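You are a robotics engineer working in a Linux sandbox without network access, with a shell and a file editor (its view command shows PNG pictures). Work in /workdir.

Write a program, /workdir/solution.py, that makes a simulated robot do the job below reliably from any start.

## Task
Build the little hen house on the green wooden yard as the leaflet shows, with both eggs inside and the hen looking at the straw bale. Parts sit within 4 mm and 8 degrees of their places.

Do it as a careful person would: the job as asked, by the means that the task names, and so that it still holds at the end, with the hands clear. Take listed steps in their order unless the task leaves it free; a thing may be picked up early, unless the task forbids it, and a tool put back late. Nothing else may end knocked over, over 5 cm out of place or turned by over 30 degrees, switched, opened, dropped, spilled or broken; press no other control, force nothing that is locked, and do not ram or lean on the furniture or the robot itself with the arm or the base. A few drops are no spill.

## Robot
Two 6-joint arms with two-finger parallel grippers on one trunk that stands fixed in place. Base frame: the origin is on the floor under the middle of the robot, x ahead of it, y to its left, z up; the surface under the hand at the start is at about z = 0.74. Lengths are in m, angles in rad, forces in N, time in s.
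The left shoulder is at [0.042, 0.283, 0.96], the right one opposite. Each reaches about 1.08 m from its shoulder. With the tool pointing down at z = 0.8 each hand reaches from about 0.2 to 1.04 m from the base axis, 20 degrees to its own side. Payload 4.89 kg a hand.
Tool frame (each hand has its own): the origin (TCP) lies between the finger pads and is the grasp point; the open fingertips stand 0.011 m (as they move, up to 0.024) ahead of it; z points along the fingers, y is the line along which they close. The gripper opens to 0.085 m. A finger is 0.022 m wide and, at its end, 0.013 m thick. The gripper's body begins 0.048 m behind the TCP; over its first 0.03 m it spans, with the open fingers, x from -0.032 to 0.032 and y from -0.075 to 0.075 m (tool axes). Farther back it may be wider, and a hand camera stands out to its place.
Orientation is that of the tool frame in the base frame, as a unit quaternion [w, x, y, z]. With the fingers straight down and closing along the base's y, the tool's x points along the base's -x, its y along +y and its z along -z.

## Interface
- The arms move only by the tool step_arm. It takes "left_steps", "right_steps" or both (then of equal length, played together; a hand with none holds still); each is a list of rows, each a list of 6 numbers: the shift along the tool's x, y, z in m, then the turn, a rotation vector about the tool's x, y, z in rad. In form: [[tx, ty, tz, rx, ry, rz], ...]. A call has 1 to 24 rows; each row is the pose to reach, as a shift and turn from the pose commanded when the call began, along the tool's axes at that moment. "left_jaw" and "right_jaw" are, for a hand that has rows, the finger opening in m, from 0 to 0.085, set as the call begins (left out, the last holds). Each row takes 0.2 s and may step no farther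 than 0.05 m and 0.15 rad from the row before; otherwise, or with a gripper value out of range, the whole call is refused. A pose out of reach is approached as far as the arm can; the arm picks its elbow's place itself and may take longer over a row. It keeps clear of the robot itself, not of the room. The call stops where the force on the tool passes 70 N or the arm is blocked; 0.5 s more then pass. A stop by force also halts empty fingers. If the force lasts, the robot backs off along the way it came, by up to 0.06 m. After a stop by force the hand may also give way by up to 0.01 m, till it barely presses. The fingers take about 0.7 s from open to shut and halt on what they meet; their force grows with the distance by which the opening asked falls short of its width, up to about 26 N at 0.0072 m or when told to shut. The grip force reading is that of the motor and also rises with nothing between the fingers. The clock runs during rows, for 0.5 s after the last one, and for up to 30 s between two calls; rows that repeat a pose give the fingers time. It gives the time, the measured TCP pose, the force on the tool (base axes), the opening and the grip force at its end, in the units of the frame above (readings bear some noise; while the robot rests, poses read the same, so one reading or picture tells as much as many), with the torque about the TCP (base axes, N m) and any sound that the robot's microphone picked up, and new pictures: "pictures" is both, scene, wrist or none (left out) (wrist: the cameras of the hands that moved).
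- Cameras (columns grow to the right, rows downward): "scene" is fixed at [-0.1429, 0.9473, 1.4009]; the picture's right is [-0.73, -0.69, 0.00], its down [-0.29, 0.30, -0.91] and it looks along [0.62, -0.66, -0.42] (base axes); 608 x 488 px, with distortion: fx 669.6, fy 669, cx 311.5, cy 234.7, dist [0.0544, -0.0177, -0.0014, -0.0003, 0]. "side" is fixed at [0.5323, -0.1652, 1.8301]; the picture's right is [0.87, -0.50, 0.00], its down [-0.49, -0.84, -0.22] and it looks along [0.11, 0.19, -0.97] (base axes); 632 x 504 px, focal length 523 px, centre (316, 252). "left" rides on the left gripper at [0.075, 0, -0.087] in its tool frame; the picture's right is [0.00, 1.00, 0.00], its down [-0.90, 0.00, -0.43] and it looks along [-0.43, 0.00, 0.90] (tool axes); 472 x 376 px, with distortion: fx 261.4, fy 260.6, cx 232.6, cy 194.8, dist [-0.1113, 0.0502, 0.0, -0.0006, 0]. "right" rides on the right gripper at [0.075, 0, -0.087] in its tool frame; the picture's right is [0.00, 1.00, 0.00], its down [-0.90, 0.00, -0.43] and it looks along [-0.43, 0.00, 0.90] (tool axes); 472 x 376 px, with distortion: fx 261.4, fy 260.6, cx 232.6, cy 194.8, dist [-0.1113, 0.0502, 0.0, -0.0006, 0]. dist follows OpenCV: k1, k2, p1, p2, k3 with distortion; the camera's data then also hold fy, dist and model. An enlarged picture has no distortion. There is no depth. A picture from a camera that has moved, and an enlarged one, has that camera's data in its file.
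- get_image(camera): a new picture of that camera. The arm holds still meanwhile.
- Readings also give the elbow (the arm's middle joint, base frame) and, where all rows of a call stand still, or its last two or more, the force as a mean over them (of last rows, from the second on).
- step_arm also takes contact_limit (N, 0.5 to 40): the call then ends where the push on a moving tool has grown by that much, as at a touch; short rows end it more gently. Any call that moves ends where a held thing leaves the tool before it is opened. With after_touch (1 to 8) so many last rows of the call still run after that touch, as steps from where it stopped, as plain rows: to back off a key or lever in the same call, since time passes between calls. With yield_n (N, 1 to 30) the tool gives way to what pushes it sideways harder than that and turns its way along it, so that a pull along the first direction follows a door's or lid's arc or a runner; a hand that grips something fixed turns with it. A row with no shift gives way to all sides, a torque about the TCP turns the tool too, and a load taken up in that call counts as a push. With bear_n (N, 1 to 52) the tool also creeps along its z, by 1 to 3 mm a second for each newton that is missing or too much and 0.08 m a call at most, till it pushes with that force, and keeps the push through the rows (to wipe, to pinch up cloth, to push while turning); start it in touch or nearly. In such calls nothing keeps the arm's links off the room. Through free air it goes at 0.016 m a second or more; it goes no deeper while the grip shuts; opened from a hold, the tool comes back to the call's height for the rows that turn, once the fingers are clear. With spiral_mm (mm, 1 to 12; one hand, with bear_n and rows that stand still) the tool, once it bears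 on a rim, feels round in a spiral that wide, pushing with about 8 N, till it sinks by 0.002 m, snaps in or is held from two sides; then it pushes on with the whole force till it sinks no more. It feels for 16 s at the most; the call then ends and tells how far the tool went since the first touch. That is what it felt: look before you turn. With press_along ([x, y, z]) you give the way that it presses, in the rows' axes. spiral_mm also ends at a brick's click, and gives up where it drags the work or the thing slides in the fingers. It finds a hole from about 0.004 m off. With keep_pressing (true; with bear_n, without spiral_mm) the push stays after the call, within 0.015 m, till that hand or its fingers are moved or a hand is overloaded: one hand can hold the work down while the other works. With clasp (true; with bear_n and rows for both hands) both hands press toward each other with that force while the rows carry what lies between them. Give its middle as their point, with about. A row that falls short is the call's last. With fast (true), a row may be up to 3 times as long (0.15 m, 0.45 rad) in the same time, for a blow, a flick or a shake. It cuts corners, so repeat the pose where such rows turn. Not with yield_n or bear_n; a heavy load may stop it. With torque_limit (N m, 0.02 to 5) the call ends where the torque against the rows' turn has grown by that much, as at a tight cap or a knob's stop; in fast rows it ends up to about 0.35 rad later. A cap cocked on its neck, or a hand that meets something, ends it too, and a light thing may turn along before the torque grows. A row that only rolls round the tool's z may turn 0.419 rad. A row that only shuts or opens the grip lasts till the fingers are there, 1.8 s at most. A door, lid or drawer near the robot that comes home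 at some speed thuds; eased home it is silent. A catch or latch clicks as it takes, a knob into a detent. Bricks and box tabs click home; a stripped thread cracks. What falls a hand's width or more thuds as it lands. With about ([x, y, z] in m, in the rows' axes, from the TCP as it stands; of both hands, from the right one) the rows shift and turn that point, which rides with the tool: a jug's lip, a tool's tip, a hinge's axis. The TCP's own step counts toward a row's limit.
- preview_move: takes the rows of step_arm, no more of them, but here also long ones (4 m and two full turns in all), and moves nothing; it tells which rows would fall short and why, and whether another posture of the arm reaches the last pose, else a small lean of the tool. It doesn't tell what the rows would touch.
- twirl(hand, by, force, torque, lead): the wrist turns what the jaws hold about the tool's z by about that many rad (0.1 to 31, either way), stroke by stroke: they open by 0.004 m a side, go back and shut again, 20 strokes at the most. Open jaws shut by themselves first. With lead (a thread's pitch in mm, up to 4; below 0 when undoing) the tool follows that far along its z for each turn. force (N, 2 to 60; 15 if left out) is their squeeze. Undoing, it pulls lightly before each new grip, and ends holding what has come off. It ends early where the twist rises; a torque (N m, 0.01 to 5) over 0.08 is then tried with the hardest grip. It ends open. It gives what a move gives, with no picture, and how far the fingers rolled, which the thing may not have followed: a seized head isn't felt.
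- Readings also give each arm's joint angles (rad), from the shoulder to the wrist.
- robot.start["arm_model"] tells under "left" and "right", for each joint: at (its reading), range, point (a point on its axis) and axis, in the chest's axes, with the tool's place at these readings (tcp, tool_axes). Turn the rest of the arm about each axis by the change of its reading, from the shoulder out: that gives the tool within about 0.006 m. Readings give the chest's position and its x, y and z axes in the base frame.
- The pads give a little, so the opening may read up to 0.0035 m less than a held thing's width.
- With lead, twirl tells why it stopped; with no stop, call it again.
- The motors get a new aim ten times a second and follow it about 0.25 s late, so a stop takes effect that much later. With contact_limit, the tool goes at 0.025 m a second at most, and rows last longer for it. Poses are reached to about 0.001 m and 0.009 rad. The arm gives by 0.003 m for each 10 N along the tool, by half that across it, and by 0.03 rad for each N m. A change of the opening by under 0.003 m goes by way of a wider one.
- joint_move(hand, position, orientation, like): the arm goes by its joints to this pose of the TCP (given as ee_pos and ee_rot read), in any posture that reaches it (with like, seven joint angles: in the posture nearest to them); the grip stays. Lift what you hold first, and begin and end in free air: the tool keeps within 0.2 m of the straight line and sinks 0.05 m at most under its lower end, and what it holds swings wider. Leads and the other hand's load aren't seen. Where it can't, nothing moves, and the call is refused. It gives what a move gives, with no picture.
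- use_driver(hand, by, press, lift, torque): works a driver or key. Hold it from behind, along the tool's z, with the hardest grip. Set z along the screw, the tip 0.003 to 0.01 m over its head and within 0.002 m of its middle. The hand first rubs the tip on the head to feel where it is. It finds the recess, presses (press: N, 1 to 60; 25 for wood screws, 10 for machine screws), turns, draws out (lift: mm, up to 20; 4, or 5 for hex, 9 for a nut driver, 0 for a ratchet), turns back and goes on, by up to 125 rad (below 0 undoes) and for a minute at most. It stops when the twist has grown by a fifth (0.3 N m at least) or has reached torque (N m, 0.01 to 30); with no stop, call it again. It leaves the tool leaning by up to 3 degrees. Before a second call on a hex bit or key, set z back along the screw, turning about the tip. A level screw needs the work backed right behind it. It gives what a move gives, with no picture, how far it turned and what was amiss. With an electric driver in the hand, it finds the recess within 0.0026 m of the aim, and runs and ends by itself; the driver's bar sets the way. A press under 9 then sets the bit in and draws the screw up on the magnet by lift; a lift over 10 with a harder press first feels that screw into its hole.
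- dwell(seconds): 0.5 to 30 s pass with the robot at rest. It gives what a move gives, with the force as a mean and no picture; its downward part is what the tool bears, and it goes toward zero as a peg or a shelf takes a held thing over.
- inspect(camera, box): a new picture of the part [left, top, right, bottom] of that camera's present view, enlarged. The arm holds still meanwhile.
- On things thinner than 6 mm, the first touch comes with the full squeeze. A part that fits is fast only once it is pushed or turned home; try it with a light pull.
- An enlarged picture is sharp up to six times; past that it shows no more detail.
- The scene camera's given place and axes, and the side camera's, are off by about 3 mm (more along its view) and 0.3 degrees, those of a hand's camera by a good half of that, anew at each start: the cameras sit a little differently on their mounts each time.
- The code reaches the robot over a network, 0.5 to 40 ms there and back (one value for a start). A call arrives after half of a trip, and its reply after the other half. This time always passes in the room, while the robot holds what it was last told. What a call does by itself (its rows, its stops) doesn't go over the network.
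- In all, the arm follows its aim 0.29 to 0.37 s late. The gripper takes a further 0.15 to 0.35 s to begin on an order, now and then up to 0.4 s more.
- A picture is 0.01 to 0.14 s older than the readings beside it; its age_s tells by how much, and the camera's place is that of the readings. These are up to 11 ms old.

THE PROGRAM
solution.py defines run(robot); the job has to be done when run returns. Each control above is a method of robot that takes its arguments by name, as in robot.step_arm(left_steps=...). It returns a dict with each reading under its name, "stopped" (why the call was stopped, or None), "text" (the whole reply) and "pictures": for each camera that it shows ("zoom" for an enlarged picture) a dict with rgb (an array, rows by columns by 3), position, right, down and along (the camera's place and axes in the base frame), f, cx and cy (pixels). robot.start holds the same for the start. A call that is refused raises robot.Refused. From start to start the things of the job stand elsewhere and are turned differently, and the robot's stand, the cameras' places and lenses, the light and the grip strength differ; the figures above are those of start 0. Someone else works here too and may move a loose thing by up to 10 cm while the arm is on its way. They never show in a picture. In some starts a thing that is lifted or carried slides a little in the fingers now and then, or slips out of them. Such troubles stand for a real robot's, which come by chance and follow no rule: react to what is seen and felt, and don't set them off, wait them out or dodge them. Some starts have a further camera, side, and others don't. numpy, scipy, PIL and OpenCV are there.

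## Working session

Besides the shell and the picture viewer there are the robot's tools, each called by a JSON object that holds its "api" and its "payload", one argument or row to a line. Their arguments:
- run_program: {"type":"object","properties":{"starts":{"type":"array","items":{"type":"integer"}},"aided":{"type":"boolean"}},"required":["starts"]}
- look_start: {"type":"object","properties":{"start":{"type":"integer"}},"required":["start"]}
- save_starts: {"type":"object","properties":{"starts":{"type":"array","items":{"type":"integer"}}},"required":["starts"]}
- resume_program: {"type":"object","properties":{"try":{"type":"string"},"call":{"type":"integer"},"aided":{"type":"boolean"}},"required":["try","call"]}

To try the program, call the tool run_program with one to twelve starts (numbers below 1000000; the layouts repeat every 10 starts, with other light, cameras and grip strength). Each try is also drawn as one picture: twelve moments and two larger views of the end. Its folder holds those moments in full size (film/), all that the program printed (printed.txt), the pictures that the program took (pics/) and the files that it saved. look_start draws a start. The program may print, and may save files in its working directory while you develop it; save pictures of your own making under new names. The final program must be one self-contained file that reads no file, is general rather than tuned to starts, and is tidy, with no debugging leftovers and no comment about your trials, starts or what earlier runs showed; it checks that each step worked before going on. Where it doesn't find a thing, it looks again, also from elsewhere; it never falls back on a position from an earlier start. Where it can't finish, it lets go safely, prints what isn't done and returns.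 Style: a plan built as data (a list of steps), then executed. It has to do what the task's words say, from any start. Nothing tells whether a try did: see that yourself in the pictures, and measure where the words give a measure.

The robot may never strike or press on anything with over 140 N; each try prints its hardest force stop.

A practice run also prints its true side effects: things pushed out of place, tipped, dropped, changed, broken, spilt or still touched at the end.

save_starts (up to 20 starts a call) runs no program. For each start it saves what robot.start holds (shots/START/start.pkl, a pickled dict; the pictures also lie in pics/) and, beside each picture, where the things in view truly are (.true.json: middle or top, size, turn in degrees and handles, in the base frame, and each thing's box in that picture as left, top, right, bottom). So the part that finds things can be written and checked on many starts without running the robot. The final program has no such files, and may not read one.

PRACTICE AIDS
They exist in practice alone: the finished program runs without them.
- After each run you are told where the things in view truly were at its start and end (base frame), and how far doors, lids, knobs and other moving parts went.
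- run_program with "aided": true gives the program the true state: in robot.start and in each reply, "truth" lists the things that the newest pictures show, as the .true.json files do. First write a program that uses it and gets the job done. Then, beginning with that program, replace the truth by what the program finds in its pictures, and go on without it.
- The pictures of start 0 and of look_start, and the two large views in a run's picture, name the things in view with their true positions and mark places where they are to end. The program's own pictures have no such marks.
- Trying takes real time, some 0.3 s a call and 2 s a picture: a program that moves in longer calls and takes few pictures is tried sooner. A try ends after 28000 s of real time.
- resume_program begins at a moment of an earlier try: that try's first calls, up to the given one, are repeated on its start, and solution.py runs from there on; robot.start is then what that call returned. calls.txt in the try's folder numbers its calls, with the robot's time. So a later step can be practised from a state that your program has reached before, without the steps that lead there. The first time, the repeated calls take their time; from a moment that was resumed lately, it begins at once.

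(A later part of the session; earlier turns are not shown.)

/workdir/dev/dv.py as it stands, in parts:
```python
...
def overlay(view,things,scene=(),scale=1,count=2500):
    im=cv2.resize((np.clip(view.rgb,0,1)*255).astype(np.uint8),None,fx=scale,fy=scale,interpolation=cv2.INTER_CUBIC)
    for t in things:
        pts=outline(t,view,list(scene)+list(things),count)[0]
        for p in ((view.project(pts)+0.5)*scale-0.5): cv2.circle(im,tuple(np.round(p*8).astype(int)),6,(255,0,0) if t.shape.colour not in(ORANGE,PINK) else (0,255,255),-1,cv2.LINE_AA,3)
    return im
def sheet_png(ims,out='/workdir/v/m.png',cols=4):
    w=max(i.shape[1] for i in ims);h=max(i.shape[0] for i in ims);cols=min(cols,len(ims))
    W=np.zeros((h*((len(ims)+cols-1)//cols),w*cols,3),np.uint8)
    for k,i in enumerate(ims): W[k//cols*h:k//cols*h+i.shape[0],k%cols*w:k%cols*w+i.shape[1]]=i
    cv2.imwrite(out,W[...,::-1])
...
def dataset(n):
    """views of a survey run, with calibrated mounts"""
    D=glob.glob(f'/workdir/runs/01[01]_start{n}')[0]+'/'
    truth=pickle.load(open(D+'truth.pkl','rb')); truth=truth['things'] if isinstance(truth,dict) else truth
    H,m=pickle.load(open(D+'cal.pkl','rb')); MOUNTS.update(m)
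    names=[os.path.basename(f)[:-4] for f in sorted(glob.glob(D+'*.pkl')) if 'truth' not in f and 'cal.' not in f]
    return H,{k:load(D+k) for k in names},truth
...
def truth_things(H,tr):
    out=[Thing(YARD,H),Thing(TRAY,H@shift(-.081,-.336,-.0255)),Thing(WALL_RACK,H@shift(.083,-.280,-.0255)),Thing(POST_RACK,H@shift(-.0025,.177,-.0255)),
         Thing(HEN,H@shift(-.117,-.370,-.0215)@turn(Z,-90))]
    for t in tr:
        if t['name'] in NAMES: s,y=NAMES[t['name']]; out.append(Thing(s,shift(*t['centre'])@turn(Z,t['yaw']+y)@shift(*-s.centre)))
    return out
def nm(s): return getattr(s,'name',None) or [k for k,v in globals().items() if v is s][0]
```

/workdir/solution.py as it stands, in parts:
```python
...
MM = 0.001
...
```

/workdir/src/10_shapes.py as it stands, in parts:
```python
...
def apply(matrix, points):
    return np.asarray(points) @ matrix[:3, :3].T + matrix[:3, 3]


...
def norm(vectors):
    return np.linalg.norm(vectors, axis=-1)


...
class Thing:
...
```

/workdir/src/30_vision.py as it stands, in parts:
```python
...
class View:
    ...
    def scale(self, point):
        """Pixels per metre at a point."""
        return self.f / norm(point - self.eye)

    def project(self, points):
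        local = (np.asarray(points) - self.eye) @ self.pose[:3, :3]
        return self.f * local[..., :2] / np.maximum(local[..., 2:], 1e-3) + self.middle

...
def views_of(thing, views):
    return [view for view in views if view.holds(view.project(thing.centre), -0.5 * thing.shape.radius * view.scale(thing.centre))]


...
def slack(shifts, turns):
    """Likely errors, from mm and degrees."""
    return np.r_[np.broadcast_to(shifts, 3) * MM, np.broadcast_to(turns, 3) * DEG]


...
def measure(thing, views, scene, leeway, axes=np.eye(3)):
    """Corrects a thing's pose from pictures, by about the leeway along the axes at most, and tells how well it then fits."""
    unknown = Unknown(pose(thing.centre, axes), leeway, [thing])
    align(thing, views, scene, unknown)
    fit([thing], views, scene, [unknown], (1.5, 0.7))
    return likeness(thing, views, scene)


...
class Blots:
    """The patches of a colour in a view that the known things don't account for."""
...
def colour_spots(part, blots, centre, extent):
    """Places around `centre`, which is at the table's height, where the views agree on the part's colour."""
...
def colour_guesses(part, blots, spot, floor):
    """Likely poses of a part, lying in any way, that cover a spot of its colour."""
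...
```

```bash
cd /workdir && cat src/40_robot.py && cat dev/dv.py && cat dev/t1.py
```

```text
# ---------------------------------------------------------------- the robot

DOWN = turn(Y, 180)
MOUNT = shift(0.075, 0, -0.087) @ turn(Y, -25.45) @ turn(Z, 90)
OPEN = 0.085


class Trouble(Exception):
    """A step went wrong in a way that looking again may mend."""


class Arm:
    """One arm: its readings, its kinematics and its moves."""

    def __init__(self, body, side):
        self.body, self.side, self.sign = body, side, 1 if side == 'left' else -1
        model = body.reply['arm_model'][side]
        points = np.array(model['point']) + body.reply['chest position']
        self.base, self.limits = points[0], np.array(model['range'])[[0, 1, 3, 4, 5, 6]]
        across = np.array(model['axis'][1])
        inboard = (self.base - points) @ across
        flat = points + inboard[:, None] * across
        self.upper, self.fore = norm(flat[3] - flat[1]), norm(flat[4] - flat[3])
        self.offset, self.wrist = inboard[5], norm((flat[6] - flat[5])[:2])
        self.hand = points[5, 2] - model['tcp'][2] - body.reply['chest position'][2]
        self.aim, self.jaw, self.mount, self.held = self.tool, OPEN, MOUNT.copy(), None

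    def reading(self, name):
        return np.array(self.body.reply[f'{self.side}_{name}'])

    @property
    def tool(self):
        return pose(self.reading('ee_pos'), Rotation.from_quat(np.roll(self.reading('ee_rot'), -1)).as_matrix())

    @property
    def width(self):
        return float(self.reading('width'))

    def solve(self, tool):
        """The joint angles for a tool pose and the arm's skeleton there; None where it is out of reach."""
        centre = tool[:3, 3] - self.hand * tool[:3, 2]
        reach = centre - self.base
        if norm(reach[:2]) < 0.25:
            return None
        bearing = np.arctan2(reach[1], reach[0]) + np.arcsin(self.offset / norm(reach[:2]))
        outward = np.array([np.cos(bearing), np.sin(bearing), 0])
        across = np.array([-outward[1], outward[0], 0])
        sideways = tool[:3, 2] @ across
        axis = unit(tool[2, 2] * -outward + (tool[:3, 2] @ outward) * Z)
        out, up = (reach - self.wrist * axis) @ outward, (reach - self.wrist * axis)[2]
        bend = (out ** 2 + up ** 2 - self.upper ** 2 - self.fore ** 2) / (2 * self.upper * self.fore)
        if abs(bend) > np.cos(0.3) or abs(sideways) > 0.93:
            return None
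        elbow = np.arccos(bend)
        shoulder = np.arctan2(out, up) - np.arctan2(self.fore * np.sin(elbow), self.upper + self.fore * bend)
        roll = np.arctan2(axis @ tool[:3, 1], -axis @ tool[:3, 0])
        angles = np.array([-self.sign * bearing, shoulder, elbow, shoulder + elbow + np.arctan2(axis[2], axis @ outward),
                           np.arccos(-self.sign * sideways), -self.sign * roll])
        if np.any(angles < self.limits[:, 0] + 0.1) or np.any(angles > self.limits[:, 1] - 0.1):
            return None
        joint = self.base + self.upper * (np.sin(shoulder) * outward + np.cos(shoulder) * Z)
        inboard = -self.offset * across
        knuckle = centre - self.wrist * axis
        return angles, np.array([self.base + inboard, joint + inboard, joint, knuckle - inboard, knuckle, centre,
                                 tool[:3, 3] - 0.13 * tool[:3, 2]])

    def follow(self, poses, jaw=None, rest=0, **options):
        """Goes through tool poses; gives why the arm stopped early, if it did."""
        poses = list(poses) + [poses[-1]] * rest
        for first in range(0, len(poses), 24):
            steps = [inverse(self.aim) @ matrix for matrix in poses[first:first + 24]]
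            rows = {f'{self.side}_steps': [np.r_[step[:3, 3], to_rotvec(step[:3, :3])].tolist() for step in steps]}
            if jaw is not None and first == 0:
                self.jaw = rows[f'{self.side}_jaw'] = float(np.clip(jaw, 0, OPEN))
            stopped = self.body.call('step_arm', **rows, **options)['stopped']
            self.aim = squared(self.aim @ steps[-1])
            if stopped or 'bear_n' in options or 'yield_n' in options or 'out of reach' in self.body.reply['text']:
                self.aim = self.tool
            if stopped:
                return stopped
        return None

    def slide(self, goal, pace=0.03, **options):
        """Goes straight to a pose."""
        twist = difference(goal, self.aim)
        rows = int(max(norm(twist[:3]) / pace, norm(twist[3:]) / 0.12)) + 1
        return self.follow([nudged(self.aim, twist * (k + 1) / rows) for k in range(rows)], **options)

    def set_jaw(self, opening):
        self.follow([self.aim], jaw=opening, rest=1)

    def view(self, point=None, radius=None):
        """A picture from the hand's camera, enlarged around a point if one is given."""
        picture = self.body.picture(self.side, self.tool @ self.mount, point, radius)
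        tool = pose(self.tool[:3, 3], camera_pose(picture)[:3, :3] @ MOUNT[:3, :3].T)
        return View(picture, tool @ self.mount, self.side)


def camera_pose(picture):
    return squared(pose(picture['position'], np.c_[picture['right'], picture['down'], picture['along']]))


class Body:
    """The whole robot and its latest readings."""

    def __init__(self, robot):
        self.robot, self.reply = robot, robot.start
        self.lenses = robot.start['pictures']
        self.arms = {side: Arm(self, side) for side in ('left', 'right')}

    def call(self, name, **arguments):
        self.reply = getattr(self.robot, name)(**arguments)
        return self.reply

    def picture(self, camera, matrix, point, radius):
        if point is None:
            return self.robot.get_image(camera=camera)['pictures'][camera]
        lens = self.lenses[camera]
        size, local = np.array(lens['rgb'].shape[1::-1]), apply(inverse(matrix), point)
        flat = local[:2] / local[2]
        k1, k2 = lens.get('dist', (0, 0))[:2]
        middle = lens['f'] * flat * (1 + k1 * (flat @ flat) + k2 * (flat @ flat) ** 2) + (lens['cx'], lens['cy'])
        half = size / 2 * np.clip(2 * lens['f'] * radius / local[2] / size[1], 1 / 6, 1)
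        middle = np.clip(middle, half, size - half)
        box = np.r_[middle - half, middle + half].round().astype(int).tolist()
        return self.robot.inspect(camera=camera, box=box)['pictures']['zoom']
import pickle,glob,sys,time,os
for _f in sorted(glob.glob('/workdir/src/*.py')): exec(compile(open(_f).read(),_f,'exec'))
np.set_printoptions(precision=2,suppress=True,linewidth=200)
def quat2R(q): return Rotation.from_quat([q[1],q[2],q[3],q[0]]).as_matrix()
def overlay(view,things,scene=(),scale=1,count=2500):
    im=cv2.resize((np.clip(view.rgb,0,1)*255).astype(np.uint8),None,fx=scale,fy=scale,interpolation=cv2.INTER_CUBIC)
    for t in things:
        pts=outline(t,view,list(scene)+list(things),count)[0]
        for p in ((view.project(pts)+0.5)*scale-0.5): cv2.circle(im,tuple(np.round(p*8).astype(int)),6,(255,0,0) if t.shape.colour not in(ORANGE,PINK) else (0,255,255),-1,cv2.LINE_AA,3)
    return im
def sheet_png(ims,out='/workdir/v/m.png',cols=4):
    w=max(i.shape[1] for i in ims);h=max(i.shape[0] for i in ims);cols=min(cols,len(ims))
    W=np.zeros((h*((len(ims)+cols-1)//cols),w*cols,3),np.uint8)
    for k,i in enumerate(ims): W[k//cols*h:k//cols*h+i.shape[0],k%cols*w:k%cols*w+i.shape[1]]=i
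    cv2.imwrite(out,W[...,::-1])
MOUNTS={'left':MOUNT.copy(),'right':MOUNT.copy()}
def tool_of(p,h): return pose(p['reply'][h+'_ee_pos'],quat2R(p['reply'][h+'_ee_rot']))
def load(f,h=None):
    p=pickle.load(open(f if f.endswith('pkl') else f+'.pkl','rb')); h=h or p['side']; hands=[]
    if h+'_ee_pos' in p['reply']:
        tool=pose(p['reply'][h+'_ee_pos'],camera_pose(p)[:3,:3]@MOUNT[:3,:3].T)
        hands=[hand_at(tool_of(p,s),p['reply'][s+'_width']) for s in('left','right')]
    else: tool=camera_pose(p)@inverse(shift(0,0,-0.0015*(h=='right'))@MOUNT)
    v=View(p,tool@MOUNTS[h],h,hands); v.p=p; v.tool=tool; return v
def rectify(v,frame,xr,zr,s=0.1,grid=10):
    X_,Z_=np.meshgrid(np.arange(*xr,s),np.arange(zr[1],zr[0],-s))
    px=v.project(apply(frame,np.dstack([X_,0*X_,Z_])*MM))
    im=(np.clip(v.sample(v.rgb,px),0,1)*255).astype(np.uint8)
    for x in range(int(np.ceil(xr[0]/grid))*grid,xr[1],grid):
        u=int((x-xr[0])/s); im[::3,u]=(0,255,255); cv2.putText(im,str(x),(u+2,10),0,.4,(0,0,255))
    for z in range(int(np.ceil((zr[0]+1)/grid))*grid,zr[1],grid):
        u=int((zr[1]-z)/s); im[u,::3]=(0,255,255); cv2.putText(im,str(z),(0,u-2),0,.4,(0,0,255))
    return im
def dataset(n):
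    """views of a survey run, with calibrated mounts"""
    D=glob.glob(f'/workdir/runs/01[01]_start{n}')[0]+'/'
    truth=pickle.load(open(D+'truth.pkl','rb')); truth=truth['things'] if isinstance(truth,dict) else truth
    H,m=pickle.load(open(D+'cal.pkl','rb')); MOUNTS.update(m)
    names=[os.path.basename(f)[:-4] for f in sorted(glob.glob(D+'*.pkl')) if 'truth' not in f and 'cal.' not in f]
    return H,{k:load(D+k) for k in names},truth
NAMES={'grooved post':(POST,0),'plain wall':(PLAIN_WALL,0),'window wall':(WINDOW_WALL,0),'doorway wall':(DOOR_WALL,0),'ceiling frame':(FRAME,90),'roof gable':(GABLE,0),'hen house roof':(ROOF,90),'nesting block':(NEST,90),'wooden egg':(EGG,0)}
def truth_things(H,tr):
    out=[Thing(YARD,H),Thing(TRAY,H@shift(-.081,-.336,-.0255)),Thing(WALL_RACK,H@shift(.083,-.280,-.0255)),Thing(POST_RACK,H@shift(-.0025,.177,-.0255)),
         Thing(HEN,H@shift(-.117,-.370,-.0215)@turn(Z,-90))]
    for t in tr:
        if t['name'] in NAMES: s,y=NAMES[t['name']]; out.append(Thing(s,shift(*t['centre'])@turn(Z,t['yaw']+y)@shift(*-s.centre)))
    return out
def nm(s): return getattr(s,'name',None) or [k for k,v in globals().items() if v is s][0]
exec(open('/workdir/dev/dv.py').read())
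for n in map(int,sys.argv[1:]):
    H,V,tr=dataset(n); T=truth_things(H,tr)
    vs=[v for k,v in V.items() if k[1]=='s' and k[-1] in'ab']
    scene=[Thing(YARD,H)]
    for shape,z,c,ext,yaws in((POST_RACK,-8.5,(.03,0),(.3,.6),np.arange(-90,90,2.)),(WALL_RACK,-8.5,(.03,0),(.3,.6),np.arange(-90,90,2.)),(TRAY,-8.5,(.03,0),(.3,.6),np.arange(-90,90,3.)),(FRAME,-17,(.03,0),(.3,.6),np.arange(-90,90,3.)),(LEAFLET,-28,(.27,0),(.12,.3),np.arange(-30,30,1.))):
        t0=time.time(); G=flat_guesses(shape,vs,apply(H,(*c,z*MM)),ext,yaws); t1=time.time(); out=[]
        for g in G:
            t=Thing(shape,g); l=measure(t,vs,scene,slack((3,3,3),(2,2,2)) if shape is FRAME else slack((3,3,1),(.01,.01,1.5))); out.append((l.weight,l.share,t))
        w,s,t=max(out,key=lambda o:o[0]); scene.append(t)
        e=[norm(x.centre-t.centre)*1000 for x in T if x.shape is shape]
        print(n,nm(shape),'%.1f+%.1fs'%(t1-t0,time.time()-t1),[(round(w),round(float(s),2)) for w,s,_ in out],np.array(e),(inverse(H)@t.pose)[:3,3]*1000,round(heading(t.pose[:3,0]),1))
```

View /workdir/start0/pics/000_side.png

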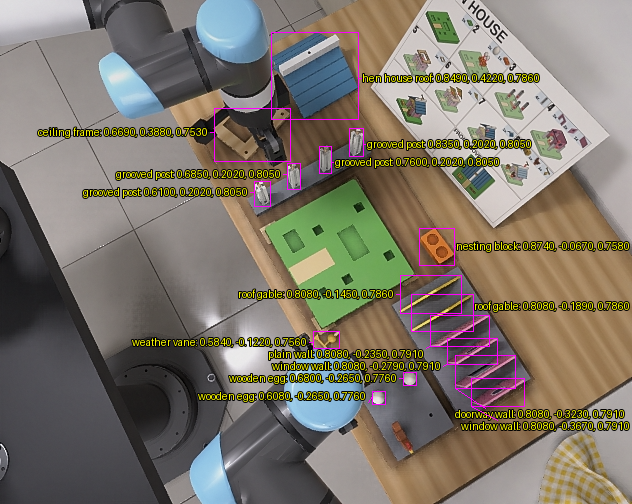

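View /workdir/start0/pics/000_scene.png

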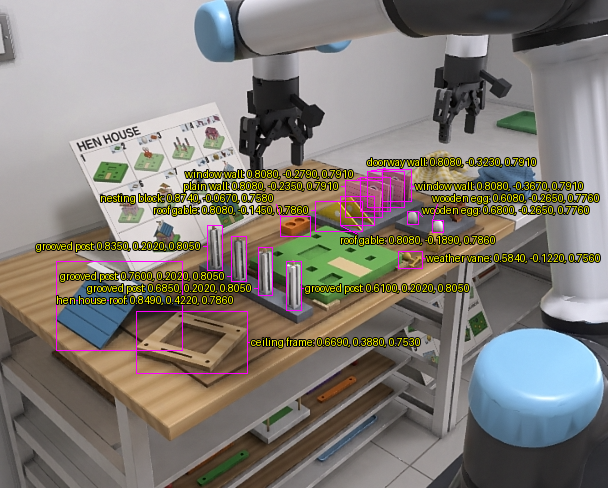

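```bash
cd /workdir && cat dev/e2.py dev/xtools.py dev/x.sh; cat dev/e1.py; ls runs/* -d; ls runs/011_start31; ls v; cat start0/pics/000_left.json
```

```text
def run(robot):
    t0=time.time()
    b=Body(robot); L,R=b.arms['left'],b.arms['right']
    truth=robot.start['truth']; pickle.dump(truth,open('truth.pkl','wb'))
    things=truth['things'] if isinstance(truth,dict) else truth
    posts=[t['centre'] for t in things if t['name']=='grooved post']
    H=np.array([min(p[0] for p in posts)+.115,posts[0][1]-.177,.774])
    def go(A,g):
        for i in range(60):
            if A.solve(g) is not None: break
            g=shift(*(0.005*unit((A.base-g[:3,3])*[1,1,0])))@g
        y0,y1=heading(-A.aim[:3,0]),heading(-g[:3,0])
        if abs(y0-y1)>150: A.slide(T(*(A.aim[:3,3]+g[:3,3])/2,(y0+y1)/2),pace=.045)
        A.slide(g,pace=.045,rest=2)
    def raw(A,name,box):
        pic=robot.inspect(camera=A.side,box=box)['pictures']['zoom']
        pickle.dump(dict(pic,reply={k:v for k,v in b.reply.items() if k not in('pictures','truth')},side=A.side),open(name+'.pkl','wb'))
    for A,O in((R,L),(L,R)):
        s=A.sign; h=A.side[0]
        go(O,T(0.5,0.4*O.sign,1.05))
        for k,(yaw,pitch) in enumerate([(0,22),(70,25),(-70,25),(0,45)]):
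            go(A,eye_pose(H+[-0.04,0,0],0.26,yaw*s,pitch)); snap(A,f'{h}y{k}',H+[-0.04,0,0],0.12)
        for k,(dx,dy,yaw) in enumerate([(-.11,.17,0),(-.11,.38,0),(.15,.36,130),(.15,.12,130)]):
            g=T(0,0,0,yaw*s); g[:3,3]=[H[0]+dx,H[1]+s*dy,1.10]-(g@MOUNT)[:3,3]
            go(A,g); snap(A,f'{h}s{k}')
            raw(A,f'{h}s{k}a',[20,10,256,198]); raw(A,f'{h}s{k}b',[216,10,452,198])
        if s<0:
            V=np.array([t['centre'] for t in things if t['name']=='weather vane'][0])
            for k,(yaw,pitch) in enumerate([(0,22),(-110,25),(100,25)]):
                go(A,eye_pose(V,0.27,yaw,pitch)); snap(A,f'vane{k}',V,0.06)
    print(time.time()-t0)


import pickle,time
np.set_printoptions(precision=2,suppress=True,linewidth=200)
def T(x,y,z,yaw=0,lean=0): return shift(x,y,z)@turn('z',yaw)@turn('y',-lean)@DOWN
def eye_pose(P,dist,yaw,pitch,up=8):
    R=turn('z',yaw)@turn('y',25.45-pitch)@DOWN
    cam=R@MOUNT; d=(cam@turn('x',up))[:3,2]
    cam[:3,3]=np.array(P)-d*dist
    return cam@inverse(MOUNT)
def snap(arm,name,P=None,r=None,other=None):
    pic=arm.body.picture(arm.side,arm.tool@arm.mount,None if P is None else np.array(P),r)
    pickle.dump(dict(pic,reply={k:v for k,v in arm.body.reply.items() if k!='pictures'},side=arm.side),open(name+'.pkl','wb'))
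def settle(arm,goal,tol=0.0005,n=8):
    for i in range(n):
        e=difference(goal,arm.tool)
        if norm(e[:3])<tol: break
        e[3:]=0
        arm.slide(nudged(arm.aim,e*0.8))
#!/bin/bash
cd /workdir; cat $(ls src/*.py | grep -v _main) dev/xtools.py $1 > solution.py
def run(robot):
    t0=time.time()
    b=Body(robot); L,R=b.arms['left'],b.arms['right']
    H=np.array([0.725,0.025,0.774])
    L.slide(T(0.55,0.4,1.0))
    for k,(yaw,pitch) in enumerate([(0,20),(70,25),(-70,25),(0,45),(140,25)]):
        R.slide(T(0.68,0,0.98,yaw))
        R.slide(eye_pose(H+[-0.04,0,0],0.25,yaw,pitch),rest=3)
        snap(R,f'ry{k}',H+[-0.04,0,0],0.12)
        if k<4:
          for j,(d,r) in enumerate([((-.05,.06,0),.01),((0,0,0),.035),((-.105,-.06,0),.01),((-.105,.065,0),.025)]): snap(R,f'rs{k}_{j}',H+d,r)
    R.slide(T(0.68,0,0.98,60));R.slide(T(0.55,-0.3,1.0))
    for k,(yaw,pitch) in enumerate([(0,20),(70,25),(-70,25),(0,45),(-140,25)]):
        L.slide(T(0.68,0.03,0.98,yaw))
        L.slide(eye_pose(H+[-0.04,0,0],0.27,yaw,pitch),rest=3)
        snap(L,f'ly{k}',H+[-0.04,0,0],0.12)
    L.slide(T(0.68,0.05,0.98,-60));L.slide(T(0.55,0.3,1.0))
    def show(name,A,O,grasp,jaw,c,r,turns=((0,0),(90,0),(45,0),(90,35)),lift=0.12):
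        A.slide(shift(z=0.13)@grasp,jaw=jaw,rest=2); A.slide(shift(z=0.03)@grasp); settle(A,shift(z=0.03)@grasp)
        print(name,A.slide(A.aim@shift(z=0.03),pace=.005,contact_limit=6)); settle(A,grasp)
        A.set_jaw(0); g=A.tool; aim=A.aim
        print(name,'width',A.width,A.reading('grip_force'),g[:3,3]*1000,A.reading('ft_force'))
        print(A.slide(shift(z=0.03)@aim,pace=0.005)); A.slide(shift(z=lift)@aim)
        S=np.array([0.6,0.05*A.sign,1.05])
        A.slide(T(*S),rest=3)
        snap(A,name+'_own',apply(A.tool,c),r)
        O.slide(eye_pose(S-[0,0,c[2]],0.26,90*A.sign,84),rest=3)
        for k,(yaw,roll) in enumerate(turns):
            A.slide(shift(*S)@turn('x',-roll*A.sign)@T(0,0,0,yaw*A.sign),rest=3)
            snap(O,f'{name}_{k}',apply(A.tool,c),r)
            if name=='post': snap(O,f'{name}_f{k}',apply(A.tool,(0,0,.1)),.015)
        A.slide(T(*S)); O.slide(T(0.5,0.35*O.sign,1.05))
        A.slide(shift(z=lift)@aim); A.slide(shift(z=0.03)@aim); settle(A,shift(z=0.03)@g,0.0004,12)
        print(name,'back',A.slide(shift(z=-0.031)@A.aim,pace=0.004,contact_limit=5),(A.tool[:3,3]-g[:3,3])*1000,A.reading('ft_force'))
        if A.tool[2,3]-g[2,3]>0.002:
            A.follow([A.aim]*3,bear_n=6,spiral_mm=3); print(b.reply['stopped'],[l for l in b.reply['text'].split('\n') if ': [' not in l],(A.tool[:3,3]-g[:3,3])*1000)
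        A.set_jaw(jaw); A.slide(shift(z=0.13)@A.aim); A.slide(T(0.55,0.3*A.sign,1.05))
    show('post',L,R,T(0.61,0.202,0.852),0.04,(0,0,0.045),0.065,lift=0.15)
    show('gable',R,L,T(0.808,-0.145,0.816),0.025,(0,0,0.03),0.07)
    show('door',R,L,T(0.808,-0.323,0.838),0.025,(0,0,0.045),0.06)
    show('window',R,L,T(0.808,-0.279,0.835),0.025,(0,0,0.045),0.06,turns=((0,0),(90,0)))
    show('hen',R,L,T(0.608,-0.355,0.815,90),0.035,(0,0,0.03),0.05)
    show('egg',R,L,T(0.68,-0.265,0.794),0.04,(0,0,0.02),0.03,turns=((0,0),(90,0)))
    show('roof',L,R,T(0.849,0.424,0.838,2),0.04,(0,0,0.05),0.1,turns=((0,0),(90,0),(45,50),(90,50),(0,50)))
    f=shift(0.669,0.388,0.7735)@turn('z',20)@shift(0,-0.048,0)@DOWN
    show('frame',L,R,f,0.05,(0,0.048,0.02),0.08,turns=((0,0),(0,-50),(0,50)))
    print(time.time()-t0)
runs/002_start0
runs/003_start0
runs/004_start0
runs/005_start10
runs/006_start10
runs/007_start20
runs/008_start0
runs/009_start0
runs/010_start30
runs/010_start33
runs/010_start35
runs/011_start31
runs/011_start32
runs/011_start34
runs/011_start36
runs/011_start37
runs/011_start38
runs/011_start39
cal.pkl
calls.txt
film
film.png
ls0.pkl
ls0a.pkl
ls0b.pkl
ls1.pkl
ls1a.pkl
ls1b.pkl
ls2.pkl
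ls2a.pkl
ls2b.pkl
ls3.pkl
ls3a.pkl
ls3b.pkl
ly0.pkl
ly1.pkl
ly2.pkl
ly3.pkl
pics
printed.txt
rs0.pkl
rs0a.pkl
rs0b.pkl
rs1.pkl
rs1a.pkl
rs1b.pkl
rs2.pkl
rs2a.pkl
rs2b.pkl
rs3.pkl
rs3a.pkl
rs3b.pkl
ry0.pkl
ry1.pkl
ry2.pkl
ry3.pkl
solution.py
truth.pkl
vane0.pkl
vane1.pkl
vane2.pkl
m.png
m2.png
m3.png
scene0.png
scene1.png
side0.png
side1.png
{"position": [0.5623, 0.2094, 1.1213], "right": [-0.0001, 1.0, 0.0008], "down": [0.903, -0.0002, 0.4297], "along": [0.4297, 0.0008, -0.903], "f": 261.4, "cx": 232.6, "cy": 194.8, "fy": 260.6, "dist": [-0.1113, 0.0502, 0.0, -0.0006, 0], "model": "radial", "age_s": 0.043}
```

```bash
cd /workdir && cat > /tmp/a.py <<'E'
exec(open('/workdir/dev/dv.py').read())
H,V,tr=dataset(30)
ims=[(np.clip(V[k].rgb,0,1)*255).astype(np.uint8) for k in ['rs0','rs1','rs2','rs3','ls0','ls1','ls2','ls3']]
sheet_png(ims)
E
python3 /tmp/a.py; head -30 runs/009_start0/calls.txt; cat runs/009_start0/printed.txt | head -60
```

```text
1 2.4 s step_arm
2 4.9 s step_arm
3 6.8 s step_arm
4 6.8 s inspect
5 6.8 s inspect
6 6.8 s inspect
7 6.9 s inspect
8 6.9 s inspect
9 9.8 s step_arm
10 11.7 s step_arm
11 11.7 s inspect
12 11.7 s inspect
13 11.7 s inspect
14 11.7 s inspect
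15 11.8 s inspect
16 16.7 s step_arm
17 18.4 s step_arm
18 18.4 s inspect
19 18.4 s inspect
20 18.4 s inspect
21 18.4 s inspect
22 18.4 s inspect
23 21.4 s step_arm
24 23.2 s step_arm
25 23.3 s inspect
26 23.3 s inspect
27 23.3 s inspect
28 23.3 s inspect
29 23.3 s inspect
30 28.2 s step_arm
post None
post width 0.0179 25.8 [610.2 202.1 852.1] [0.  0.2 0.1]
None
post back None [-0.1  0.1  0.2] [-0.7 -0.2  2. ]
gable None
gable width 0.0037 22.7 [ 808.1 -145.1  815.7] [ 0.4 -0.7 -0.3]
None
gable back None [-0.1  0.2 -0.1] [ 0.4 -0.3  2.1]
door None
door width 0.004 22.2 [ 807.9 -323.   839. ] [-0.8  1.9  0.4]
None
door back None [0.4 0.8 0. ] [0.2 1.6 1.8]
window None
window width 0.0038 22.8 [ 808.  -278.7  835. ] [-0.1  2.4  0. ]
None
window back stopped in row 8 (right hand): the force on the tool changed by as much as was asked; the commanded pose now lies on the row's line, as far along as the tool got [0.2 0.5 0. ] [-0.6  1.3  0. ]
hen None
hen width 0.0142 26.1 [ 608.8 -355.5  815.4] [ 0.4 -0.3 -0.2]
None
hen back stopped in row 8 (right hand): the force on the tool changed by as much as was asked; the commanded pose now lies on the row's line, as far along as the tool got [0.3 0.1 0.1] [-0.7 -0.3 -0.1]
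egg None
egg width 0.0248 26.1 [ 680.  -264.6  794.2] [ 0.8 -0.1 -1.1]
None
egg back None [-0.1  0.5  0.2] [-0.2 -0.5  2.1]
roof None
roof width 0.0162 25.7 [848.8 424.3 837.9] [0.  0.1 0.4]
None
roof back stopped in row 6 (left hand): the force on the tool changed by as much as was asked; the commanded pose now lies on the row's line, as far along as the tool got [ 1.  -0.4 18.3] [-1.1 -0.5 -1.5]
stopped in row 3 (left hand): it sank and bears again, or is held from two sides; the commanded pose is now the measured one ['clock: 482.2', 'left_width: 0.016', 'left_grip_force: 25.5', 'right_width: 0.0401', 'right_grip_force: 0.1', 'stopped in row 3 (left hand): it sank and bears again, or is held from two sides; the commanded pose is now the measured one'] [-0.6  0.9  6.7]
frame None
frame width 0.0279 25.3 [685.6 342.6 773.4] [ 0.6 -0.2  0.8]
None
frame back stopped in row 8 (left hand): the force on the tool changed by as much as was asked; the commanded pose now lies on the row's line, as far along as the tool got [0.3 1.  3.9] [0.8 0.  0.2]
None ['clock: 570.5', 'left_width: 0.0279', 'left_grip_force: 26.3', 'right_width: 0.0406', 'right_grip_force: 0.1'] [2.7 0.9 1.5]
634.9111788272858
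```

View /workdir/v/m.png

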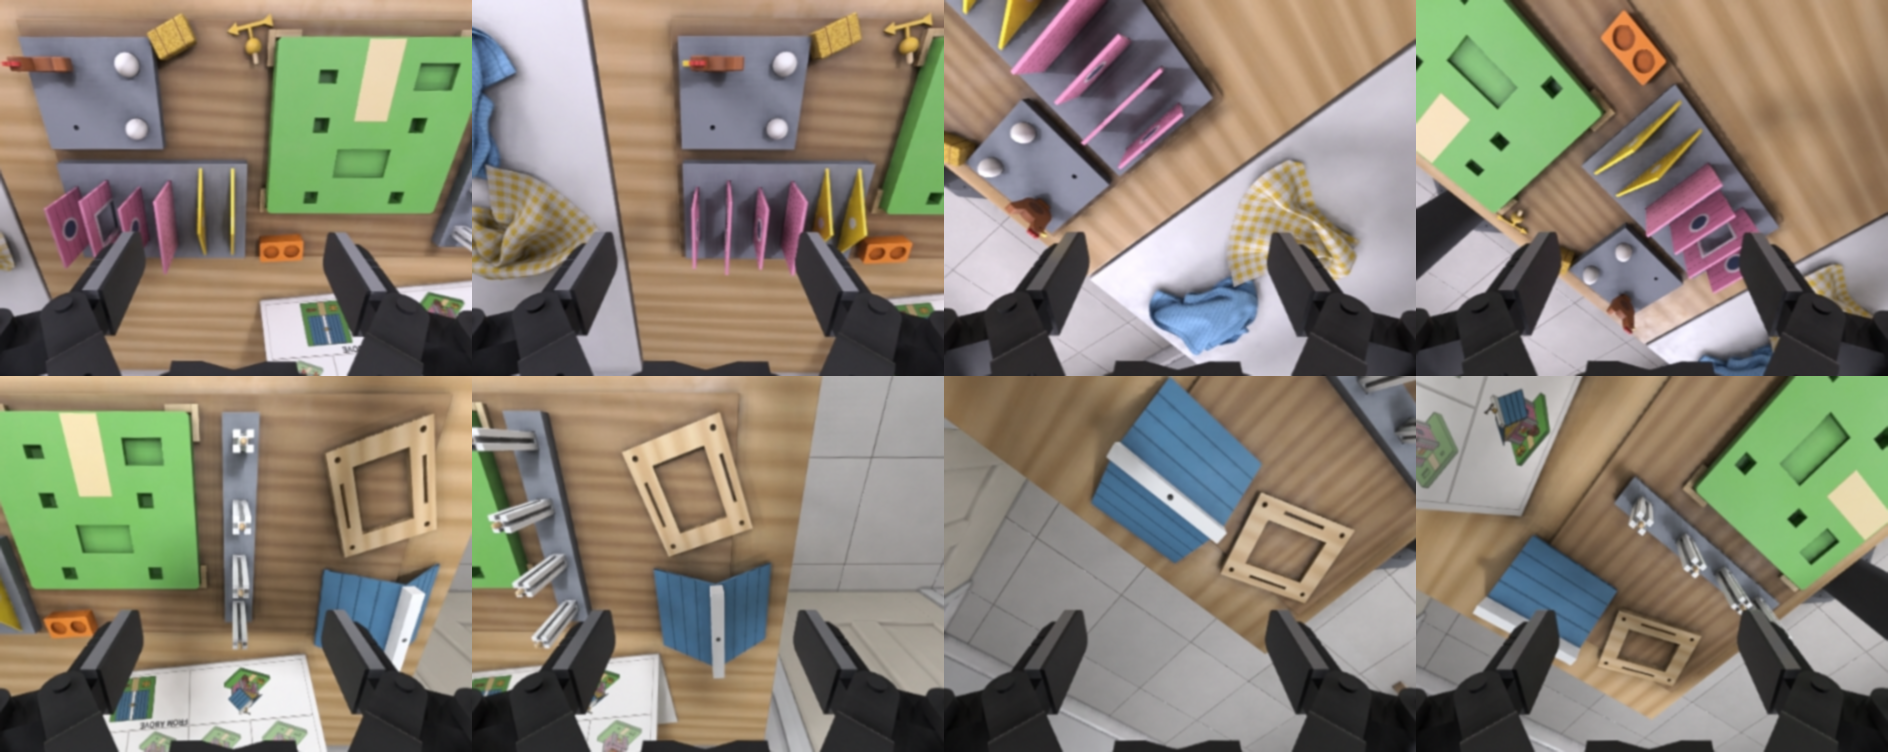

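```bash
cd /workdir && for r in 005_start10 006_start10 007_start20 008_start0; do echo "== $r"; cut -c1-260 runs/$r/printed.txt | tail -32; done
```

```text
== 005_start10
short [0.7102 0.041  0.9718] [0.7070451  0.04       0.97033347]
short [0.6965 0.1067 0.9361] [0.7        0.10640832 0.93844594]
short [0.5501 0.2957 1.0512] [0.55 0.3  1.05]
== 006_start10
clock: 118.5
left_ee_pos: [0.6007, 0.2139, 1.0262]
left_ee_rot: [0.0, 0.0, 1.0, 0.0]
left_ft_force: [-0.1, 0.0, -0.4]
left_mean force: [-0.01, 0.19, -0.06]
left_ft_torque: [0.02, 0.0, -0.01]
left_width: 0.0854
left_grip_force: 0.1
left_joint angles: [0.131, 0.204, 0.0, 1.646, 1.85, 1.571, 0.131]
left_elbow: [0.1442, 0.4009, 1.3743]
right_ee_pos: [0.6989, -0.0988, 0.9494]
right_ee_rot: [0.005, -0.301, 0.954, -0.006]
right_ft_force: [-0.5, 0.4, 0.0]
right_mean force: [0.36, -0.03, 0.14]
right_ft_torque: [-0.04, -0.02, -0.01]
right_width: 0.0851
right_grip_force: 0.0
right_joint angles: [0.281, 0.571, 0.0, 1.33, 1.911, 1.583, -0.33]
right_elbow: [0.2768, -0.3502, 1.3197]
chest position: [-0.0001, -0.0, 0.9601]
chest axes: [[1.0, 0.0, 0.0], [0.0, 1.0, 0.0], [0.0, 0.0, 1.0]]
== 007_start20
== 008_start0
post width 0.0181 26.2 [610.3 202.1 851.7] [ 0.9 -0.4  0. ]
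None
post back None [-0.7  0.5  0. ] [-0.4 -0.9  2.2]
gable None
gable width 0.0039 22.0 [ 807.9 -144.7  815.9] [-0.4 -0.4  0. ]
None
Traceback (most recent call last):
  File "solution.py", line 559, in run
    show('gable',R,L,T(0.808,-0.145,0.816),0.025,(0,0,0.03),0.07)
    ~~~~^^^^^^^^^^^^^^^^^^^^^^^^^^^^^^^^^^^^^^^^^^^^^^^^^^^^^^^^^
  File "solution.py", line 553, in show
    A.slide(shift(z=lift)@aim); A.slide(shift(z=0.03)@aim); settle(A,shift(z=0.03)@g,0.0004,12)
                                                            ~~~~~~^^^^^^^^^^^^^^^^^^^^^^^^^^^^^
  File "solution.py", line 519, in settle
    arm.slide(nudged(arm.aim,e*0.8))
    ~~~~~~~~~^^^^^^^^^^^^^^^^^^^^^^^
  File "solution.py", line 458, in slide
    twist = difference(goal, self.aim)
  File "solution.py", line 53, in difference
    return np.r_[goal[:3, 3] - matrix[:3, 3], to_rotvec(goal[:3, :3] @ matrix[:3, :3].T)]
                                              ~~~~~~~~~^^^^^^^^^^^^^^^^^^^^^^^^^^^^^^^^^
  File "solution.py", line 35, in to_rotvec
    return Rotation.from_matrix(rotation).as_rotvec()
           ~~~~~~~~~~~~~~~~~~~~^^^^^^^^^^
  File "scipy/spatial/transform/_rotation.pyx", line 1143, in scipy.spatial.transform._rotation.Rotation.from_matrix
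ValueError: Non-positive determinant (left-handed or null coordinate frame) in rotation matrix 0: [[ 0.  0. -0.]
 [ 0.  0. -0.]
 [-0. -0.  0.]].
```

```bash
cd /workdir && cat > dev/t2.py <<'E'
exec(open('/workdir/dev/dv.py').read())
ims=[]
for n in map(int,sys.argv[1:]):
    H,V,tr=dataset(n); T=truth_things(H,tr)
    vs=[v for k,v in V.items() if k[1]=='s' and k[-1] in'ab']
    scene=[t for t in T if t.shape not in (NEST,ROOF)]+[Thing(GROUND,H),Thing(BRACKETS,H)]
    for part in (ROOF,NEST,BALE,VANE):
        t0=time.time()
        blots=[Blots(v,part.colour,scene) for v in vs]; t1=time.time()
        spots=colour_spots(part,blots,apply(H,(.03,0,TABLE_TOP*MM)),(.3,.55)); t2=time.time()
        out=[]
        for spot in spots[:3]:
            for g in colour_guesses(part,blots,spot,H[2,3]+TABLE_TOP*MM):
                t=Thing(part,g); l=measure(t,vs,scene,slack(1+part.radius/MM*.04,7)); out.append((l.weight,l.share,t))
        if not out: print(n,nm(part),'none'); continue
        w,s,t=max(out,key=lambda o:o[0]); scene.append(t)
        e=[norm(x.centre-t.centre)*1000 for x in T if x.shape is part]
        print(n,nm(part),'%.1f+%.1f+%.1fs'%(t1-t0,t2-t1,time.time()-t2),[len(s) for s in spots],[(round(w),round(float(s),2)) for w,s,_ in out],np.array(e))
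        vv=sorted(views_of(t,vs),key=lambda v:norm(v.project(t.centre)-v.size/2))[:2]
        for v in vv:
            im=overlay(v,[t],scene,2,300); c=(v.project(t.centre)*2).astype(int); r=int(part.radius*v.scale(t.centre)*2.4)
            ims.append(cv2.resize(cv2.getRectSubPix(im,(2*r,2*r),tuple(map(float,c))),(220,220)))
sheet_png(ims,cols=8)
E
python3 dev/t2.py 30 31 32
```

```text
30 roof 1.1+0.1+3.1s [7879, 901, 38, 30, 11] [(-652, 0.02), (-458, 0.01), (-532, 0.03), (-441, 0.0), (-560, 0.02), (-609, 0.03), (-439, 0.01), (-530, 0.01), (-408, 0.01), (-556, 0.01), (-580, 0.01), (-475, 0.0), (-433, 0.01), (-456, 0.0), (-379, 0.0)] [121.1]
30 nest 0.9+0.1+2.5s [5018, 595, 63, 47, 27, 26, 18, 17] [(-21, 0.29), (-41, 0.29), (-4, 0.32), (76, 0.48), (201, 0.8), (62, 0.47), (24, 0.39), (67, 0.53), (51, 0.48), (34, 0.41), (-55, 0.0), (-52, 0.01), (-73, 0.01), (-80, 0.0), (-78, 0.01)] [0.88]
30 straw bale 1.1+0.1+4.3s [2690, 1086, 126, 129, 101, 76, 41, 32] [(-49, 0.25), (-35, 0.27), (-66, 0.24), (36, 0.39), (-94, 0.21), (-95, 0.08), (-108, 0.1), (-114, 0.09), (-95, 0.08), (-96, 0.03), (-46, 0.25), (-94, 0.16), (-85, 0.2), (-84, 0.18), (-117, 0.12)] []
30 weather vane 0.9+0.0+3.3s [1091, 140, 108, 103, 25, 22, 17, 14] [(-57, 0.23), (-142, 0.2), (-154, 0.14), (-92, 0.26), (-64, 0.26), (-64, 0.03), (-88, 0.03), (-82, 0.03), (-92, 0.03), (-73, 0.04), (-123, 0.08), (-161, 0.07), (-71, 0.1), (-144, 0.07), (-85, 0.1)] []
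31 roof 0.7+0.1+1.9s [8583, 44, 39] [(-446, 0.01), (-592, 0.01), (-399, 0.0), (-415, 0.0), (-575, 0.01), (-313, 0.01), (-345, 0.01), (-357, 0.03), (-291, 0.02), (-428, 0.03), (0, 0.0), (0, 0.0), (0, 0.0), (0, 0.0), (0, 0.0)] [1026.65]
31 nest 1.0+0.1+3.0s [5358, 402, 281, 221, 68, 55, 35, 31] [(581, 0.74), (343, 0.73), (595, 0.75), (-22, 0.31), (-28, 0.3), (-84, 0.21), (-115, 0.13), (-57, 0.23), (10, 0.36), (-42, 0.2), (0, 0.0), (0, 0.0), (0, 0.0), (0, 0.0), (-144, 0.0)] [0.64]
31 straw bale 1.1+0.1+3.1s [4895, 591, 256, 100, 66, 66, 58, 40] [(-20, 0.32), (136, 0.58), (88, 0.47), (-4, 0.32), (38, 0.4), (0, 0.0), (-11, 0.11), (-4, 0.16), (-6, 0.17), (-7, 0.09), (-109, 0.22), (-54, 0.26), (-97, 0.17), (-126, 0.14), (3, 0.35)] []
31 weather vane 0.9+0.1+2.8s [915, 784, 100, 98, 65, 50, 43, 30] [(-95, 0.18), (-196, 0.03), (-94, 0.2), (-140, 0.12), (-88, 0.19), (30, 0.38), (6, 0.34), (34, 0.4), (12, 0.33), (22, 0.37), (-15, 0.04), (-38, 0.05), (-33, 0.06), (-34, 0.05), (-29, 0.07)] []
32 roof 0.9+0.1+2.2s [13424, 1941, 78, 41, 37, 6] [(-552, 0.02), (-434, 0.02), (-470, 0.01), (-531, 0.01), (-516, 0.01), (0, 0.0), (0, 0.0), (-86, 0.05), (0, 0.0), (0, 0.0), (-366, 0.0), (-262, 0.01), (-429, 0.0), (-489, 0.0), (-401, 0.01)] [565.84]
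32 nest 1.0+0.1+3.8s [5235, 486, 476, 146, 69, 48, 41, 40] [(24, 0.39), (2, 0.34), (86, 0.54), (76, 0.48), (56, 0.49), (60, 0.57), (55, 0.54), (54, 0.55), (55, 0.54), (-39, 0.26), (-91, 0.01), (-81, 0.01), (-65, 0.0), (-242, 0.0), (-150, 0.02)] [7.77]
32 straw bale 1.1+0.1+3.0s [3024, 713, 134, 94, 81, 61, 49, 35] [(12, 0.36), (2, 0.34), (126, 0.57), (-17, 0.3), (-5, 0.31), (-180, 0.03), (-179, 0.03), (-158, 0.04), (-170, 0.04), (-183, 0.02), (0, 0.0), (0, 0.0), (0, 0.0), (0, 0.0), (0, 0.0)] []
32 weather vane 1.1+0.1+2.9s [763, 145, 121, 84, 55, 29, 21, 25] [(87, 0.43), (-79, 0.13), (17, 0.36), (-94, 0.09), (-67, 0.16), (0, 0.0), (0, 0.0), (0, 0.0), (0, 0.0), (0, 0.0), (0, 0.0), (0, 0.0), (0, 0.0), (0, 0.0), (0, 0.0)] []
```

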